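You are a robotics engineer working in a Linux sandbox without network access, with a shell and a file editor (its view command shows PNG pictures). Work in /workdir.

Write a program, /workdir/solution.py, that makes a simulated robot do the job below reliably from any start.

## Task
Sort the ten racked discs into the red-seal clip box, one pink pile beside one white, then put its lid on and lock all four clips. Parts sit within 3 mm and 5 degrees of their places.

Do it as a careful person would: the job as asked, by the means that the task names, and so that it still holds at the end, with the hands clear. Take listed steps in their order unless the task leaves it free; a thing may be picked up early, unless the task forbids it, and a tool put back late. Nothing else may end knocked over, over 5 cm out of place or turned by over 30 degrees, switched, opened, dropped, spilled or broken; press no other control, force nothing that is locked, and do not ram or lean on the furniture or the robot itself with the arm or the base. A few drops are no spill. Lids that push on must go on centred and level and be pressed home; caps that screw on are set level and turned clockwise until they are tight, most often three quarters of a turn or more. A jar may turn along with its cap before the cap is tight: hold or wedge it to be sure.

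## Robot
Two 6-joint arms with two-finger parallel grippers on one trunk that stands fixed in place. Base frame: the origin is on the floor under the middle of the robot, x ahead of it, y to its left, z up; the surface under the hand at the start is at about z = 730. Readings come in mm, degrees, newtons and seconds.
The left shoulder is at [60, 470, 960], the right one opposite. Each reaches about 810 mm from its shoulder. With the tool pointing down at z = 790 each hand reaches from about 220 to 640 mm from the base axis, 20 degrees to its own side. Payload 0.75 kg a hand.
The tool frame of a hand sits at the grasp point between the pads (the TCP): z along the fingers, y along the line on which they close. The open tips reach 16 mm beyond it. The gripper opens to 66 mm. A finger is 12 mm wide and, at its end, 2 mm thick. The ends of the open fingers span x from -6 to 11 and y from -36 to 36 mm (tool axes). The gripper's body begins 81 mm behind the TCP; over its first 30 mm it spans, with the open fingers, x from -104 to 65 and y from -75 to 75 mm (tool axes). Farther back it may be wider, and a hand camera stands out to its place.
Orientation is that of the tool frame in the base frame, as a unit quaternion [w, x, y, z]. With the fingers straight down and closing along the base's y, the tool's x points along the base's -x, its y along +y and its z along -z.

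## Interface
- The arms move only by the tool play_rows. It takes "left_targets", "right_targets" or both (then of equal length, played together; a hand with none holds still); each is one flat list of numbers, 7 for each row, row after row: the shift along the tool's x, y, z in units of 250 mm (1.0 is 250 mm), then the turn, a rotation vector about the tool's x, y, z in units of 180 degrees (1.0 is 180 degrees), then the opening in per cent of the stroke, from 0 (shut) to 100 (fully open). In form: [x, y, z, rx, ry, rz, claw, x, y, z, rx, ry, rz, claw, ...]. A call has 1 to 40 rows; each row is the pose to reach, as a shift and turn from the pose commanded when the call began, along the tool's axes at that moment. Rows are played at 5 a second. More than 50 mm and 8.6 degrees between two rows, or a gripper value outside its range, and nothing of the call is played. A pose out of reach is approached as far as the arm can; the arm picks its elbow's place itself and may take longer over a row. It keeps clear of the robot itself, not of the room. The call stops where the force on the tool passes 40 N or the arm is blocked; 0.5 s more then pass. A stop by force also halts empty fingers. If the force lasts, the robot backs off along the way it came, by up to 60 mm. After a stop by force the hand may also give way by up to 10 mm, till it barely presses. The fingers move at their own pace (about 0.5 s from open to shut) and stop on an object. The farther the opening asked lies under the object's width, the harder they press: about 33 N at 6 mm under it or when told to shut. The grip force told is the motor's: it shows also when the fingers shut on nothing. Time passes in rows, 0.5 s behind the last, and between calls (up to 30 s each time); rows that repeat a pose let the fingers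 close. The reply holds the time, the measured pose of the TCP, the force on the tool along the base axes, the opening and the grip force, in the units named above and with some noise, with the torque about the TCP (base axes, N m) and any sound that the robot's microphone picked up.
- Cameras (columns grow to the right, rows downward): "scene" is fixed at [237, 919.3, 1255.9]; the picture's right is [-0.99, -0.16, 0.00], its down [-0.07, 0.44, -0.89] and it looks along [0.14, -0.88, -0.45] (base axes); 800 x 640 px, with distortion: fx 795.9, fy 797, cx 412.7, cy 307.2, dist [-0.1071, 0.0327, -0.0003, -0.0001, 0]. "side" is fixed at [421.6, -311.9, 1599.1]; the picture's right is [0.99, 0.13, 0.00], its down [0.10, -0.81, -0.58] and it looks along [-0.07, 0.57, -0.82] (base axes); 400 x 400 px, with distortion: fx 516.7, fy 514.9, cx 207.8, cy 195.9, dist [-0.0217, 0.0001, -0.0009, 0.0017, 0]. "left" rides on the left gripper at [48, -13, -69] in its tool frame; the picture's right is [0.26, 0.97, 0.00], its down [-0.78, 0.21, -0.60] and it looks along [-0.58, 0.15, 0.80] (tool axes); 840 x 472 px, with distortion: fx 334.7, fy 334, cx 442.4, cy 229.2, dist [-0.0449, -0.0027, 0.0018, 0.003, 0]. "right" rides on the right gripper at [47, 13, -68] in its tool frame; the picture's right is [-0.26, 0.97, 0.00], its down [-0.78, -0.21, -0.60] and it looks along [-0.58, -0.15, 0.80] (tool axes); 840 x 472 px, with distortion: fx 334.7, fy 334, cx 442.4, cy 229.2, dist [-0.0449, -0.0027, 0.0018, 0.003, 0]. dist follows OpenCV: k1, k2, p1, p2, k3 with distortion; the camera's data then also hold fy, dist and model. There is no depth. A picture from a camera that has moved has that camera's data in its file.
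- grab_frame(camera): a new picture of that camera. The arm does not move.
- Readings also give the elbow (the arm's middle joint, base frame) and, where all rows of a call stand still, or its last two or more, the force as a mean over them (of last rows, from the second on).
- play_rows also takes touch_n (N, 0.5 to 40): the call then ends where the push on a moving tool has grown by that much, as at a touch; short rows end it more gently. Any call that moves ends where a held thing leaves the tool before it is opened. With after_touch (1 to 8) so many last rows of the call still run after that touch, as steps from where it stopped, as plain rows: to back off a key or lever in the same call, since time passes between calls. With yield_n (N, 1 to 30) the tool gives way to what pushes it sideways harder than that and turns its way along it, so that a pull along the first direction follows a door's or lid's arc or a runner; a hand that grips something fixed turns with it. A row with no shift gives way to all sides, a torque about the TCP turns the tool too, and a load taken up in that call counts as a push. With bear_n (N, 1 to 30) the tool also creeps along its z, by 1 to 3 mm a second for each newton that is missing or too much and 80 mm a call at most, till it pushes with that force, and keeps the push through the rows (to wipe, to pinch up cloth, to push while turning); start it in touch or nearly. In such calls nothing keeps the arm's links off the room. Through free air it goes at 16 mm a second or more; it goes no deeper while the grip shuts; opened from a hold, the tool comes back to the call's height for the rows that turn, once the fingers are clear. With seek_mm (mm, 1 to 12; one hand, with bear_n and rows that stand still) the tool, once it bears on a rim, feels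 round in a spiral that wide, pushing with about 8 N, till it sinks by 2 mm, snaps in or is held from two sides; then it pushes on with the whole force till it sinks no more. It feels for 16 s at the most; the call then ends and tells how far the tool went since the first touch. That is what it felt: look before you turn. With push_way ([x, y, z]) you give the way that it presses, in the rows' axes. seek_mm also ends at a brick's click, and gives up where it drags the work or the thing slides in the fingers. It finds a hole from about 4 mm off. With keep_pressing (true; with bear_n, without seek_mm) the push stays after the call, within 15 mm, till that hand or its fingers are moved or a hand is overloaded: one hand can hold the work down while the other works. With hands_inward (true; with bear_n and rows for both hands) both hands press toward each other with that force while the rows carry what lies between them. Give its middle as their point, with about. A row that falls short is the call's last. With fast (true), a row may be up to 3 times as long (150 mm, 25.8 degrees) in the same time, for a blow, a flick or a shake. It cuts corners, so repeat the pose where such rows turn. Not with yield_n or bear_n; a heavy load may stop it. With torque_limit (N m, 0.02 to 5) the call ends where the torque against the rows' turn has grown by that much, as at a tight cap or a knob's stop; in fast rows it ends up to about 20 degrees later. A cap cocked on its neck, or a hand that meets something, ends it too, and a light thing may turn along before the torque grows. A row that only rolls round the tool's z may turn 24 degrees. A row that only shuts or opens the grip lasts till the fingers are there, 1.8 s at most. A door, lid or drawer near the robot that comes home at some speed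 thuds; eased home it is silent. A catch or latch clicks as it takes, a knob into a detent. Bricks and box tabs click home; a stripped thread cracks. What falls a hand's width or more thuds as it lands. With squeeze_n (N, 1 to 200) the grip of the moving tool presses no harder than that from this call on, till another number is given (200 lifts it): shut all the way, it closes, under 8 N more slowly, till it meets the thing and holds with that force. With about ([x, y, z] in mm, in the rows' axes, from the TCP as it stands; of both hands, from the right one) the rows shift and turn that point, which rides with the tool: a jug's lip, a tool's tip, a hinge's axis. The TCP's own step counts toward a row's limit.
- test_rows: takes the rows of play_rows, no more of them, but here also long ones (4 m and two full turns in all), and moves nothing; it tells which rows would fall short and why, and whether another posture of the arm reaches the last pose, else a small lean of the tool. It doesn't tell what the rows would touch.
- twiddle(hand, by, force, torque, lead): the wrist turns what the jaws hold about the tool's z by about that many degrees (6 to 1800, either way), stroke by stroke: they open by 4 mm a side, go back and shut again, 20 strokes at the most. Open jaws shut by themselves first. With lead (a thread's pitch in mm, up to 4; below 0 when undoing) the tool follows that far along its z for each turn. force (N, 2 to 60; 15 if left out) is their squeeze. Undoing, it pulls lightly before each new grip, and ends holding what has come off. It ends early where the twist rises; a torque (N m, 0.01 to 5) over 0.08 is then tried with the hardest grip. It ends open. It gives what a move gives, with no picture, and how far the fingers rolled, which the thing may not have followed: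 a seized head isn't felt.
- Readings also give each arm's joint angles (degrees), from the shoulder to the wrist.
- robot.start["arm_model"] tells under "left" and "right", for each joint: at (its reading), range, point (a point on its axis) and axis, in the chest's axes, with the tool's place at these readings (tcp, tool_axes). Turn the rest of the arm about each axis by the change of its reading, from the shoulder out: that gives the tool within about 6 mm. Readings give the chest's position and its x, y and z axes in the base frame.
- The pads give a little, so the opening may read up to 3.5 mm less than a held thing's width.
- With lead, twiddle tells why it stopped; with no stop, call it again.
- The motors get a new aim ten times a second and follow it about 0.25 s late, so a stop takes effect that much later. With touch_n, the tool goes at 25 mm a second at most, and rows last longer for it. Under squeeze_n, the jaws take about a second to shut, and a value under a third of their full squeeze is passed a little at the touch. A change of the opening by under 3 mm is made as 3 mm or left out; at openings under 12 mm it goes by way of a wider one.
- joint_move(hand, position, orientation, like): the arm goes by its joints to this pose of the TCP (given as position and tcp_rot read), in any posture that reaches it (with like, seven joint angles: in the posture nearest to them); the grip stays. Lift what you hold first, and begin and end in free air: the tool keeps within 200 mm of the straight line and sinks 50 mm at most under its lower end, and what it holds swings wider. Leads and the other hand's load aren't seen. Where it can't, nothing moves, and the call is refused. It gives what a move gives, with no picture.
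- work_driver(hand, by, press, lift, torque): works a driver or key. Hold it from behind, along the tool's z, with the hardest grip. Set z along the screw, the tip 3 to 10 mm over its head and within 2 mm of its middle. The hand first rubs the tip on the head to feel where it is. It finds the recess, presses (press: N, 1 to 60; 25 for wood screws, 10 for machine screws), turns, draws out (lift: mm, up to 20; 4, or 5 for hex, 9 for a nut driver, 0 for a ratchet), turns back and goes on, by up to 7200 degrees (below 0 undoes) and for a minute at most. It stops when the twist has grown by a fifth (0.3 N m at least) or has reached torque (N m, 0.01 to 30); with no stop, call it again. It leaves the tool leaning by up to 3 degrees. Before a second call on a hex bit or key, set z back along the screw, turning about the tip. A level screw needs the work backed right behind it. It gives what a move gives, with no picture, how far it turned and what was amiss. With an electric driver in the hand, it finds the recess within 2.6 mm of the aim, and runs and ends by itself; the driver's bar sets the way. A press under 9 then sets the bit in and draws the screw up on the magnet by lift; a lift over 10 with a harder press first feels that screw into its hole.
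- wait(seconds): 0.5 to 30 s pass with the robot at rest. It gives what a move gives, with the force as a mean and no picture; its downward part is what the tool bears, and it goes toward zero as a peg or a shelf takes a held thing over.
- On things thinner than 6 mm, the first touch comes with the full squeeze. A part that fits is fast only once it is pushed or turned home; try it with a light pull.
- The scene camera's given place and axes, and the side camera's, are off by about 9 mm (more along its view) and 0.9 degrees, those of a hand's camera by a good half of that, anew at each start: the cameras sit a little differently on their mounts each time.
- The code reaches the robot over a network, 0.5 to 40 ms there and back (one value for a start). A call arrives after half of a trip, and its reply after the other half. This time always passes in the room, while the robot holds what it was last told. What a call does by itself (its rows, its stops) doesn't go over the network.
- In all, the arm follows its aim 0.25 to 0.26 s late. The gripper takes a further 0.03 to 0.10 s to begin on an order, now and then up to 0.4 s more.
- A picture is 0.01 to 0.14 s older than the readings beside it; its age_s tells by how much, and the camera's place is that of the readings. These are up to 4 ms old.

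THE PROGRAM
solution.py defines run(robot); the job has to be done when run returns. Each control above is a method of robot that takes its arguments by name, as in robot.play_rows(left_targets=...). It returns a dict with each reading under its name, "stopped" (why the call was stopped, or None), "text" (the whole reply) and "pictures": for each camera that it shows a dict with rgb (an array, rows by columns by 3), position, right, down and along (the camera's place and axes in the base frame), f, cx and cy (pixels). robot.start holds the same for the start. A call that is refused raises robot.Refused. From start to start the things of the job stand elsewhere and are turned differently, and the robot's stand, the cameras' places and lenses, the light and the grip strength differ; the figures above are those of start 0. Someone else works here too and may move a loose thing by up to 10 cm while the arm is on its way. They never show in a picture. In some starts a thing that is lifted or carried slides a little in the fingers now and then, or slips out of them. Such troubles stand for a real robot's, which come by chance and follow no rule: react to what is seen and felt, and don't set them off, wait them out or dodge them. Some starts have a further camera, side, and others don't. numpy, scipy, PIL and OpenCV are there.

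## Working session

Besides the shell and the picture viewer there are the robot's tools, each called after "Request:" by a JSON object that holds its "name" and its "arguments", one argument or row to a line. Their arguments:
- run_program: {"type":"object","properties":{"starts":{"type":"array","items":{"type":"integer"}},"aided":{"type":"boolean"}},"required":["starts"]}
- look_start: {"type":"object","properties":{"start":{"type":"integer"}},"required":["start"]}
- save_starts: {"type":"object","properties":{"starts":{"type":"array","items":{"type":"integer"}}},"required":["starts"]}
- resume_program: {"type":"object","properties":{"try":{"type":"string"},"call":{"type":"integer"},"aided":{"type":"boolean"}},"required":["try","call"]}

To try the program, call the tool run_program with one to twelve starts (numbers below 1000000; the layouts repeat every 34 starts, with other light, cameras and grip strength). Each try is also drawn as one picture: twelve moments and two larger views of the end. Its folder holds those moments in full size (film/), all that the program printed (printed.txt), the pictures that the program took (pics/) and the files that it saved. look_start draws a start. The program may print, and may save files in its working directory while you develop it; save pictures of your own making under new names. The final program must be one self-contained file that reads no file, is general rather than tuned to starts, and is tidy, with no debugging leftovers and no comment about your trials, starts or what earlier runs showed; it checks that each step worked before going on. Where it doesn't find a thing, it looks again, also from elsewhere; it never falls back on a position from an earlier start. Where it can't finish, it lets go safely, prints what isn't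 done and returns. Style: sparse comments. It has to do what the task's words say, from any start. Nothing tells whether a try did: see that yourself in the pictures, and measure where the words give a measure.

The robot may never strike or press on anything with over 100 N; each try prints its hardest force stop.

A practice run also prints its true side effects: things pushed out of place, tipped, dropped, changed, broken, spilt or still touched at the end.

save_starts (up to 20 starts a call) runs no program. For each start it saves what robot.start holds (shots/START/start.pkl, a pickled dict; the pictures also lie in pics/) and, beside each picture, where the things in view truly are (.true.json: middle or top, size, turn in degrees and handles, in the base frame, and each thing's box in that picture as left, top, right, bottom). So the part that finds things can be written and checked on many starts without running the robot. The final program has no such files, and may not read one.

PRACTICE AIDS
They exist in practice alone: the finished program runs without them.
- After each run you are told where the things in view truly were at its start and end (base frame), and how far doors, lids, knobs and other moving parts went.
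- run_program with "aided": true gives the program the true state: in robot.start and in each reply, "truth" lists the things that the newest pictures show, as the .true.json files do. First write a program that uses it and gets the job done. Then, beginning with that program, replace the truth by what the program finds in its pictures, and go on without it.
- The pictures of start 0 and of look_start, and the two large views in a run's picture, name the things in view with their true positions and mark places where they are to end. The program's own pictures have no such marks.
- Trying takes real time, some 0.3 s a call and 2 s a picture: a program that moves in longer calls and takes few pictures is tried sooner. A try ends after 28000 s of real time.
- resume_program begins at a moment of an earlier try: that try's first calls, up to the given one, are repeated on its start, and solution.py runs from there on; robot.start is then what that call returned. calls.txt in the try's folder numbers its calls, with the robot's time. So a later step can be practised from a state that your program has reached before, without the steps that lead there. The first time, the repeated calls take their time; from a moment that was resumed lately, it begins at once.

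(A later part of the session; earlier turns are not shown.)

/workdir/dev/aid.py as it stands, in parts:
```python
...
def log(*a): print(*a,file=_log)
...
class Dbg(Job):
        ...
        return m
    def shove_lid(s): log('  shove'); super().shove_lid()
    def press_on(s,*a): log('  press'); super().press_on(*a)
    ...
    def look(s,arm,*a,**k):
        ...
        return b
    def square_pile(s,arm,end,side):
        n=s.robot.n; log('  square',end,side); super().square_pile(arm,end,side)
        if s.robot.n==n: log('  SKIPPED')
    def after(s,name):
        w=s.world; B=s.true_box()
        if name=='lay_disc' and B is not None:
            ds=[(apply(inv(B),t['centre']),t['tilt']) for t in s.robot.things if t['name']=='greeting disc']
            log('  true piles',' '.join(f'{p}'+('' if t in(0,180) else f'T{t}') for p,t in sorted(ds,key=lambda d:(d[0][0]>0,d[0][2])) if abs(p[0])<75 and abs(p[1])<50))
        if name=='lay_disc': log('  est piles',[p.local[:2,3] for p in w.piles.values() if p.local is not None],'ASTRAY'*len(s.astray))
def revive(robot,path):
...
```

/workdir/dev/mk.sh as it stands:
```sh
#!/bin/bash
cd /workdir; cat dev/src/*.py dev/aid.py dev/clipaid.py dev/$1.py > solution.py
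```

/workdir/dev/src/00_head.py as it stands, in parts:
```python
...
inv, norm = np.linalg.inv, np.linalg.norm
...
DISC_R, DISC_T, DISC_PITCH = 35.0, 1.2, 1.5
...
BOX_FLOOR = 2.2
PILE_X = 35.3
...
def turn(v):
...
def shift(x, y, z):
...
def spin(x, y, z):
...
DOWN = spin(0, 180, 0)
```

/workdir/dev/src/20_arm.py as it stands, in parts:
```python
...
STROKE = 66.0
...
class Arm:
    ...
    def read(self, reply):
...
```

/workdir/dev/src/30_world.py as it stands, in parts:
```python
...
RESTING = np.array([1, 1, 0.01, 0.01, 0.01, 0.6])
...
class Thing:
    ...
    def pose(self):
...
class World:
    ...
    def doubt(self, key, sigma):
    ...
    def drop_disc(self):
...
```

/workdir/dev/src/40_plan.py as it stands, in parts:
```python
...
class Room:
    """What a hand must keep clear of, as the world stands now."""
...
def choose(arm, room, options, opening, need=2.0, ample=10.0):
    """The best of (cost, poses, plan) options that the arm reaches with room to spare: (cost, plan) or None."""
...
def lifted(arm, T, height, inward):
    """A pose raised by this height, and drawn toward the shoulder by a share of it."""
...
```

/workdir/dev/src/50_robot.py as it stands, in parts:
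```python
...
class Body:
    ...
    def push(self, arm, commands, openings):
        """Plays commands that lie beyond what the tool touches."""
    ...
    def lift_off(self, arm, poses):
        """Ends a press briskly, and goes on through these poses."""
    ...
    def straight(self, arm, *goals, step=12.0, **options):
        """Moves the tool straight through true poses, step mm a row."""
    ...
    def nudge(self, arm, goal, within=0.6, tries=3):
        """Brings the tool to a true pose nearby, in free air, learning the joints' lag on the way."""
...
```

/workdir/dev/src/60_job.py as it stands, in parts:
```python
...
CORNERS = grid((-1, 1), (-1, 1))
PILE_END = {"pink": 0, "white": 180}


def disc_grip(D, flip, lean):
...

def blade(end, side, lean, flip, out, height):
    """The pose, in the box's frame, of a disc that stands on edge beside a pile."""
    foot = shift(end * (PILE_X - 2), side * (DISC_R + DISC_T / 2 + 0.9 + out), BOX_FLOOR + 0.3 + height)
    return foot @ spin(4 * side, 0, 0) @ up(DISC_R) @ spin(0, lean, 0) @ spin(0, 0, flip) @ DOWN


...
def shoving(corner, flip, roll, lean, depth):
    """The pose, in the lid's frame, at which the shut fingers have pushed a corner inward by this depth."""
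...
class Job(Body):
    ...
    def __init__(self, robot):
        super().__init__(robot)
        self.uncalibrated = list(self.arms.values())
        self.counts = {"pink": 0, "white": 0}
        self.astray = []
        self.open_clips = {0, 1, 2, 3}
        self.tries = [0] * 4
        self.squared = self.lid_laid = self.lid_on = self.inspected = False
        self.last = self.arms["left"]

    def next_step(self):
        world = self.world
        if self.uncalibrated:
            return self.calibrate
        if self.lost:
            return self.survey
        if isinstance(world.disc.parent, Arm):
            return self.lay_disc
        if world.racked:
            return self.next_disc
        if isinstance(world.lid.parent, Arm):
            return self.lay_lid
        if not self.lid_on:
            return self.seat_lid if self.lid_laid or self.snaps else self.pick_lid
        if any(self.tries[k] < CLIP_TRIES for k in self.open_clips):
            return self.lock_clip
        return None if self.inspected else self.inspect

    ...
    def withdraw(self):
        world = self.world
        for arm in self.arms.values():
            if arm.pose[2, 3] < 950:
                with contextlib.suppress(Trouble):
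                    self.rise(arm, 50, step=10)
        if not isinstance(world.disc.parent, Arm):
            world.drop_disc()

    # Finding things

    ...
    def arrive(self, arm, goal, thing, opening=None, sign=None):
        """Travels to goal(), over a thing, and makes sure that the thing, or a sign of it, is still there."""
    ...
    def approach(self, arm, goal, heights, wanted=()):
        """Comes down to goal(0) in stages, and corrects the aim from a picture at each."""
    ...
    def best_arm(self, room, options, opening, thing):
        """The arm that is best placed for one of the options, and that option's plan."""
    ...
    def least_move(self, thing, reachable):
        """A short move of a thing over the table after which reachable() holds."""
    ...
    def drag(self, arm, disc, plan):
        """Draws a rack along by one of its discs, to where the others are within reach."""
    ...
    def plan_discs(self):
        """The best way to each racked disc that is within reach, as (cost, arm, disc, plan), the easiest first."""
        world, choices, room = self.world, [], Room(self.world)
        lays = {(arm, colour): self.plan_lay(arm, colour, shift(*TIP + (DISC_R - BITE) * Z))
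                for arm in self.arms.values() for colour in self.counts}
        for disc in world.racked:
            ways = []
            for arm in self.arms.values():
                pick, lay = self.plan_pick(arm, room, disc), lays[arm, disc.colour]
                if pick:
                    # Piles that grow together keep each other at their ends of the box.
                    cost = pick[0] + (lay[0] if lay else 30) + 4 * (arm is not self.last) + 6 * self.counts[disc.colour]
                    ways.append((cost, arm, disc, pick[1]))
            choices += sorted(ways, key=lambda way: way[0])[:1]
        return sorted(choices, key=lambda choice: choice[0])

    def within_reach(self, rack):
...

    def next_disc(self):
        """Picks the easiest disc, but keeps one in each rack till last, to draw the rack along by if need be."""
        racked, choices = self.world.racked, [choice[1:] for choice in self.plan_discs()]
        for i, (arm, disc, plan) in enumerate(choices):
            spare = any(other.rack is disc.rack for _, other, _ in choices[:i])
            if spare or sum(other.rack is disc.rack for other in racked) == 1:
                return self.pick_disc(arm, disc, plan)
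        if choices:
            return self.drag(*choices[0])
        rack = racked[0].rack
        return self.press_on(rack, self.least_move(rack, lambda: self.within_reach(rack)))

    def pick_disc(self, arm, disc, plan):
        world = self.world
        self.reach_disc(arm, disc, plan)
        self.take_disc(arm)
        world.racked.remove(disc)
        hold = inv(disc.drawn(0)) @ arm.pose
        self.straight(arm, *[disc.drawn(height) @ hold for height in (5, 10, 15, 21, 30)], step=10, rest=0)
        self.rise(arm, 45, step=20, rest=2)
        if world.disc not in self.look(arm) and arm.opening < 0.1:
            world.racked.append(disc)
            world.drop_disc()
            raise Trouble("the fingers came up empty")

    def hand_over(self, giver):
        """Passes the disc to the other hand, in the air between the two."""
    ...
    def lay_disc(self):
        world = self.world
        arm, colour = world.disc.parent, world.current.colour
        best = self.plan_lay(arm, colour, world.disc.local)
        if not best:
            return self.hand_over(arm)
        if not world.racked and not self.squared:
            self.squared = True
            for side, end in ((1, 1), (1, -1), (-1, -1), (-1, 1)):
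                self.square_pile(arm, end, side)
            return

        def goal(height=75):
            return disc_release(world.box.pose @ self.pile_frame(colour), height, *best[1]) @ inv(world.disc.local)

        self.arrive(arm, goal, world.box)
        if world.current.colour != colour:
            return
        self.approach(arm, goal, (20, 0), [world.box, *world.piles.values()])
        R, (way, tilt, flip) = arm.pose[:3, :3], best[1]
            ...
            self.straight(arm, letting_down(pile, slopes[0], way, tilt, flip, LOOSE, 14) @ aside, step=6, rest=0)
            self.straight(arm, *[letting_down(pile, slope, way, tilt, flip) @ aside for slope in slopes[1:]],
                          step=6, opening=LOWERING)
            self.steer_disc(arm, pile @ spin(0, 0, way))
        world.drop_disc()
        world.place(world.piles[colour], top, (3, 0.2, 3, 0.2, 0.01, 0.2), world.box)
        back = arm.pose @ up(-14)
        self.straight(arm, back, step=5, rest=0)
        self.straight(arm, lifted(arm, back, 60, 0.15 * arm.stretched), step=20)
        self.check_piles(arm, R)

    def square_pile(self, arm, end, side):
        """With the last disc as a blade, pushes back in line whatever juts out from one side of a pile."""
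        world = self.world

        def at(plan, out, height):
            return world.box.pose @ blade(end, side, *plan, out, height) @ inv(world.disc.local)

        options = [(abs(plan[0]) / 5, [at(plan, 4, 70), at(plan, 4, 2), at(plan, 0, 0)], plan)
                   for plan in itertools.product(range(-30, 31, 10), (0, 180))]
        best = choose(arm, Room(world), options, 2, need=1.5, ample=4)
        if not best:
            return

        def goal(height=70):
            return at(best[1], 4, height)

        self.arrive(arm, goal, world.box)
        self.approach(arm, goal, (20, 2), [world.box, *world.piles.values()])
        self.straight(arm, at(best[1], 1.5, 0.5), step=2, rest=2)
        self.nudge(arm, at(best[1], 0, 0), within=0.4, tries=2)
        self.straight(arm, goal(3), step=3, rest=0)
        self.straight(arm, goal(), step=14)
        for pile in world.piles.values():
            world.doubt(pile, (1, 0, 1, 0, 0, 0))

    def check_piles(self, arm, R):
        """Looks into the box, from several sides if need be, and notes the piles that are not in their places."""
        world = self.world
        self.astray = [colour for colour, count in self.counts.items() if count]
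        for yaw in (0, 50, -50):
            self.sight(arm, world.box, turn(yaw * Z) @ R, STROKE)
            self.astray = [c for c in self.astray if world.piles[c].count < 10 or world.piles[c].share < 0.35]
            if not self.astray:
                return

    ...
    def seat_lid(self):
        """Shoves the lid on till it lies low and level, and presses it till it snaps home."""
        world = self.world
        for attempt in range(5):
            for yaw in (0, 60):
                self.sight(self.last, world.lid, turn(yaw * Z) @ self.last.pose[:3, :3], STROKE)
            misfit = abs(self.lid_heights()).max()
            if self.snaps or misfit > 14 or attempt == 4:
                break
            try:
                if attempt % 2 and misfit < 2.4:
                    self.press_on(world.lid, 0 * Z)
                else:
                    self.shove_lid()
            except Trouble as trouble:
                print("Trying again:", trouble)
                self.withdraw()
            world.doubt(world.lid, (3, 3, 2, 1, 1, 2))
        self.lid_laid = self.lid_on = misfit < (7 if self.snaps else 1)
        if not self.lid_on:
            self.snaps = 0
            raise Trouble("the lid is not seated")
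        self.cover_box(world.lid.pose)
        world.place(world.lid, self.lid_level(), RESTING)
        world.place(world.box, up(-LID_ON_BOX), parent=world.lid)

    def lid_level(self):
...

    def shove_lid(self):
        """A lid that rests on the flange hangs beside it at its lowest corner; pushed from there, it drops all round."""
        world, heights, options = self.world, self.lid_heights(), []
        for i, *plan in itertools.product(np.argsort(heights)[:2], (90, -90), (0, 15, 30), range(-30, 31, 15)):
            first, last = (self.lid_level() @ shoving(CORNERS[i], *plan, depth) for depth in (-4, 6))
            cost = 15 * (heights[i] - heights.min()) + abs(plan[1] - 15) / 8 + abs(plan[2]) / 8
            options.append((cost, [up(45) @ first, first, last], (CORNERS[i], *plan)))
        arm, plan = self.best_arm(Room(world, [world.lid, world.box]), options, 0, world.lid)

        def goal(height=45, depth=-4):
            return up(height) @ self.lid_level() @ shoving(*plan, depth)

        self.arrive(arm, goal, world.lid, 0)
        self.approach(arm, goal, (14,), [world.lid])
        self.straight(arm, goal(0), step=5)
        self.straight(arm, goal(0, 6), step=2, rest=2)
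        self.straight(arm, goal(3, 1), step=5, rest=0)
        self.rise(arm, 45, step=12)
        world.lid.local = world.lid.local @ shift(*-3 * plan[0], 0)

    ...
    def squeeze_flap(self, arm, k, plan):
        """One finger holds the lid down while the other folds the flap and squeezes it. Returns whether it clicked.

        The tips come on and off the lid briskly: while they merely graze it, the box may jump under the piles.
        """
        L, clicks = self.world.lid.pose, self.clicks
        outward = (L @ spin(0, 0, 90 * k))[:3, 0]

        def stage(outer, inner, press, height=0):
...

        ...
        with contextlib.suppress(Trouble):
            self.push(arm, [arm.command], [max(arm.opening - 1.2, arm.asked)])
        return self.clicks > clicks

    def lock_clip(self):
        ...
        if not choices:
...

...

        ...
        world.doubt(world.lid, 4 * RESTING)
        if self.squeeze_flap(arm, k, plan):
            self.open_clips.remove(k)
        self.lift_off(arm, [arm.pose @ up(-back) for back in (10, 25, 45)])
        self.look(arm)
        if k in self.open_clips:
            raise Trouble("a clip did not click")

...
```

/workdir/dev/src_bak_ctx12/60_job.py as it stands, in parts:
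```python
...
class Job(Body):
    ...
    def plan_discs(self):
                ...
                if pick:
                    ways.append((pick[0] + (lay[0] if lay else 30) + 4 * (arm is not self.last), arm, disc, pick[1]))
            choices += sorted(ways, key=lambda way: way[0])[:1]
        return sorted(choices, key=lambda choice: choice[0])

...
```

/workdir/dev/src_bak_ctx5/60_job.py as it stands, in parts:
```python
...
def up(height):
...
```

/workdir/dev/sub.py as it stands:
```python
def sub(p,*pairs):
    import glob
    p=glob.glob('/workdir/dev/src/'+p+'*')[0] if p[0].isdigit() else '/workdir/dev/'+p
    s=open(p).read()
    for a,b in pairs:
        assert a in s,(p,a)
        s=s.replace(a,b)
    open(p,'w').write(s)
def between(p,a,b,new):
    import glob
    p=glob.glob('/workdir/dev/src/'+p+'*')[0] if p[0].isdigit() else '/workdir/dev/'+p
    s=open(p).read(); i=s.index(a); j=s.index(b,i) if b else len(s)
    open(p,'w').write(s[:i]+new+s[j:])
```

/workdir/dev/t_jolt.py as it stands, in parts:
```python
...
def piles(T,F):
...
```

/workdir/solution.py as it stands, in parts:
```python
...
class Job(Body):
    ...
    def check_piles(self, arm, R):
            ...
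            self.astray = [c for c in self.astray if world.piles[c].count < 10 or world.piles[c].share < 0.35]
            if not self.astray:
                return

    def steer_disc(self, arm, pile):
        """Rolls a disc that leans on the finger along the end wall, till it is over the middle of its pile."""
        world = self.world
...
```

```bash
cd /workdir && cat > /tmp/e1.py <<'EOF'
exec(open('/workdir/dev/sub.py').read())
sub('60',
('''PILE_END = {"pink": 0, "white": 180}
''','''PILE_END = {"pink": 0, "white": 180}
PILE_SIDES = (("pink", 1), ("white", -1), ("white", 1), ("pink", -1))
'''),
('''def blade(end, side, lean, flip, out, height):
    """The pose, in the box's frame, of a disc that stands on edge beside a pile."""
    foot = shift(end * (PILE_X - 2), side * (DISC_R + DISC_T / 2 + 0.9 + out), BOX_FLOOR + 0.3 + height)
    return foot @ spin(4 * side, 0, 0) @ up(DISC_R) @ spin(0, lean, 0) @ spin(0, 0, flip) @ DOWN
''','''def blade(colour, side, lean, flip, out, height):
    """The pose, in the box's frame, of a disc that stands on edge beside a pile."""
    foot = spin(0, 0, PILE_END[colour]) @ shift(PILE_X - 2, side * (DISC_R + DISC_T / 2 + 0.9 + out), BOX_FLOOR - 0.5 + height)
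    return foot @ spin(4 * side, 0, 0) @ up(DISC_R) @ spin(0, lean, 0) @ spin(0, 0, flip) @ DOWN
'''),
('''        self.astray = []
        self.open_clips''','''        self.astray = []
        self.rough, self.passes = list(PILE_SIDES), 0
        self.open_clips'''),
('self.squared = self.lid_laid','self.lid_laid'),
('''            return self.lay_disc
''','''            return self.square_pile if self.rough and self.passes < 12 and not world.racked else self.lay_disc
'''),
('''        if not isinstance(world.disc.parent, Arm):
            world.drop_disc()

    # Finding''','''        if isinstance(world.disc.parent, Arm):
            world.doubt(world.box, 6 * RESTING)
            self.rough = list(PILE_SIDES)
        else:
            world.drop_disc()

    # Finding'''),
('''                    # Piles that grow together keep each other at their ends of the box.
                    cost = pick[0] + (lay[0] if lay else 30) + 4 * (arm is not self.last) + 6 * self.counts[disc.colour]
                    ways.append((cost, arm, disc, pick[1]))
''','''                    ways.append((pick[0] + (lay[0] if lay else 30) + 4 * (arm is not self.last), arm, disc, pick[1]))
'''),
('''        if not world.racked and not self.squared:
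            self.squared = True
            for side, end in ((1, 1), (1, -1), (-1, -1), (-1, 1)):
                self.square_pile(arm, end, side)
            return
''',''),
('''        self.straight(arm, lifted(arm, back, 60, 0.15 * arm.stretched), step=20)
        self.check_piles(arm, R)''','''        self.straight(arm, lifted(arm, back, 60, 0.15 * arm.stretched), step=20)
        self.check_piles(arm, R, STROKE)'''),
('''    def check_piles(self, arm, R):''','''    def check_piles(self, arm, R, opening=None):'''),
('''turn(yaw * Z) @ R, STROKE)
            self.astray = [c''','''turn(yaw * Z) @ R, opening)
            self.astray = [c'''),
('''        for attempt in range(5):
            for yaw in (0, 60):''','''        shoves = np.zeros(4)
        for attempt in range(6):
            for yaw in (0, 60):'''),
('misfit > 14 or attempt == 4','misfit > 14 or attempt == 5'),
('''                    self.shove_lid()
''','''                    self.shove_lid(shoves)
'''),
('def shove_lid(self):','def shove_lid(self, shoves):'),
('''            cost = 15 * (heights[i] - heights.min()) + abs(plan[1] - 15) / 8 + abs(plan[2]) / 8
            options.append((cost, [up(45) @ first, first, last], (CORNERS[i], *plan)))
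        arm, plan = self.best_arm(Room(world, [world.lid, world.box]), options, 0, world.lid)

        def goal(height=45, depth=-4):
            return up(height) @ self.lid_level() @ shoving(*plan, depth)
''','''            cost = 15 * (heights[i] - heights.min()) + 25 * shoves[i] + abs(plan[1] - 15) / 8 + abs(plan[2]) / 8
            options.append((cost, [up(45) @ first, first, last], (i, plan)))
        arm, (i, plan) = self.best_arm(Room(world, [world.lid, world.box]), options, 0, world.lid)
        shoves[i] += 1

        def goal(height=45, depth=-4):
            return up(height) @ self.lid_level() @ shoving(CORNERS[i], *plan, depth)
'''),
('shift(*-3 * plan[0], 0)','shift(*-3 * CORNERS[i], 0)'),
('''folds the flap and squeezes it. Returns whether it clicked.
''','''folds the flap and squeezes it till it clicks.
'''),
('''            self.push(arm, [arm.command], [max(arm.opening - 1.2, arm.asked)])
        return self.clicks > clicks
''','''            self.push(arm, [arm.command], [max(arm.opening - 1.2, arm.asked)])
'''),
('''        if self.squeeze_flap(arm, k, plan):
            self.open_clips.remove(k)
        self.lift_off(arm, [arm.pose @ up(-back) for back in (10, 25, 45)])
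        self.look(arm)
''','''        clicks = self.clicks
        self.squeeze_flap(arm, k, plan)
        try:
            self.lift_off(arm, [arm.pose @ up(-back) for back in (10, 25, 45)])
        finally:
            if self.clicks > clicks:
                self.open_clips.remove(k)
        self.look(arm)
'''),
)
between('60','    def next_disc(self):','    def pick_disc','''    def next_disc(self):
        """Picks a disc. While a rack has some out of reach, its easiest stays in, to draw the rack along by."""
        world, choices, spares = self.world, self.plan_discs(), []
        for rack in world.racks:
            ways = [way for way in choices if way[2].rack is rack]
            if len(ways) < sum(disc.rack is rack for disc in world.racked):
                spares += ways[:1]
        if free := [way for way in choices if way not in spares]:
            # Piles that grow together keep each other at their ends of the box.
            return self.pick_disc(*min(free, key=lambda way: way[0] + 18 * self.counts[way[2].colour])[1:])
        if spares:
            return self.drag(*spares[0][1:])
        rack = world.racked[0].rack
        return self.press_on(rack, self.least_move(rack, lambda: self.within_reach(rack)))

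''')
between('60','    def square_pile(self','    def check_piles','''    def plan_blade(self, arm, side, out=4):
        world, options = self.world, []
        for plan in itertools.product(range(-30, 31, 10), (0, 180)):
            poses = [world.box.pose @ blade(*side, *plan, *place) @ inv(world.disc.local)
                     for place in ((out, 70), (out, 2), (0, 0))]
            options.append((abs(plan[0]) / 5, poses, plan))
        return choose(arm, Room(world), options, 2, need=1.5, ample=4)

    def square_pile(self):
        """With the last disc as a blade, pushes back in line whatever juts out from one side of a pile."""
        world, arm = self.world, self.world.disc.parent
        self.passes += 1
        if len(self.rough) == len(PILE_SIDES):
            self.check_piles(arm, arm.pose[:3, :3])
        sides = [side for side in self.rough if self.plan_blade(arm, side)]
        if not sides:
            self.rough = [side for side in self.rough if any(self.plan_blade(other, side) for other in self.arms.values())]
            return self.hand_over(arm) if self.rough else None
        colour, sign = side = sides[0]
        self.rough.remove(side)
        if not self.counts[colour]:
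            return
        juts = sign * (spin(0, 0, PILE_END[colour]) @ world.piles[colour].local)[1, 3]
        out, best = next((out, best) for out in (np.clip(3 + juts, 4, 7.5), 4) if (best := self.plan_blade(arm, side, out)))

        def goal(height=70, out=out):
            return world.box.pose @ blade(*side, *best[1], out, height) @ inv(world.disc.local)

        self.arrive(arm, goal, world.box)
        self.approach(arm, goal, (20, 2.5), [world.box, *world.piles.values()])
        self.straight(arm, goal(0.5, 1.5), step=2, rest=2)
        self.nudge(arm, goal(0, 0), within=0.4, tries=2)
        self.straight(arm, goal(3.5, 4), step=3, rest=0)
        self.straight(arm, goal(70, 4), step=14)
        for pile in world.piles.values():
            world.doubt(pile, (1, 0, 1, 0, 0, 0))

''')
sub('aid.py',("def shove_lid(s): log('  shove'); super().shove_lid()","def shove_lid(s,*a): log('  shove'); super().shove_lid(*a)"),
("""    def square_pile(s,arm,end,side):
        n=s.robot.n; log('  square',end,side); super().square_pile(arm,end,side)
        if s.robot.n==n: log('  SKIPPED')
""",""),
("if name=='lay_disc' and B is not None:","if name in('lay_disc','square_pile') and B is not None:"),
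("if name=='lay_disc': log(","if name in('lay_disc','square_pile'): log("))
EOF
python3 /tmp/e1.py && sed -n '/def best_arm/,/def least_move/p' dev/src/60_job.py && grep -h "true piles" runs/096_start15[2-9]/log.txt | awk 'NF>25' | cut -c1-10 | wc -l
```

```text
    def best_arm(self, room, options, opening, thing):
        """The arm that is best placed for one of the options, and that option's plan."""
        choices = [(best[0] + 4 * (arm is not self.last), arm, best[1])
                   for arm in self.arms.values() if (best := choose(arm, room, options, opening))]
        if not choices:
            raise Trouble(f"no arm reaches the {thing.kind}")
        _, self.last, plan = min(choices, key=lambda choice: choice[0])
        return self.last, plan

    def least_move(self, thing, reachable):
50
```

```bash
cd /workdir && cat > /tmp/e2.py <<'EOF'
exec(open('/workdir/dev/sub.py').read())
sub('60',('''            if not self.astray:
                return
''','''            if not self.astray:
                return
            for colour in self.astray:
                world.doubt(world.piles[colour], (1, 0, 5, 0, 0, 0))
'''))
EOF
python3 /tmp/e2.py && cat dev/src/*.py > solution.py && python3 -m pyflakes solution.py 2>&1 | head; timeout 500 python3 dev/smoke.py 0 2>&1 | tail -8; dev/mk.sh full
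```

```text
python3.13: No module named pyflakes
0 calls 476 t=492 cpu=6 {'pink': 6, 'white': 4} True [] []
```

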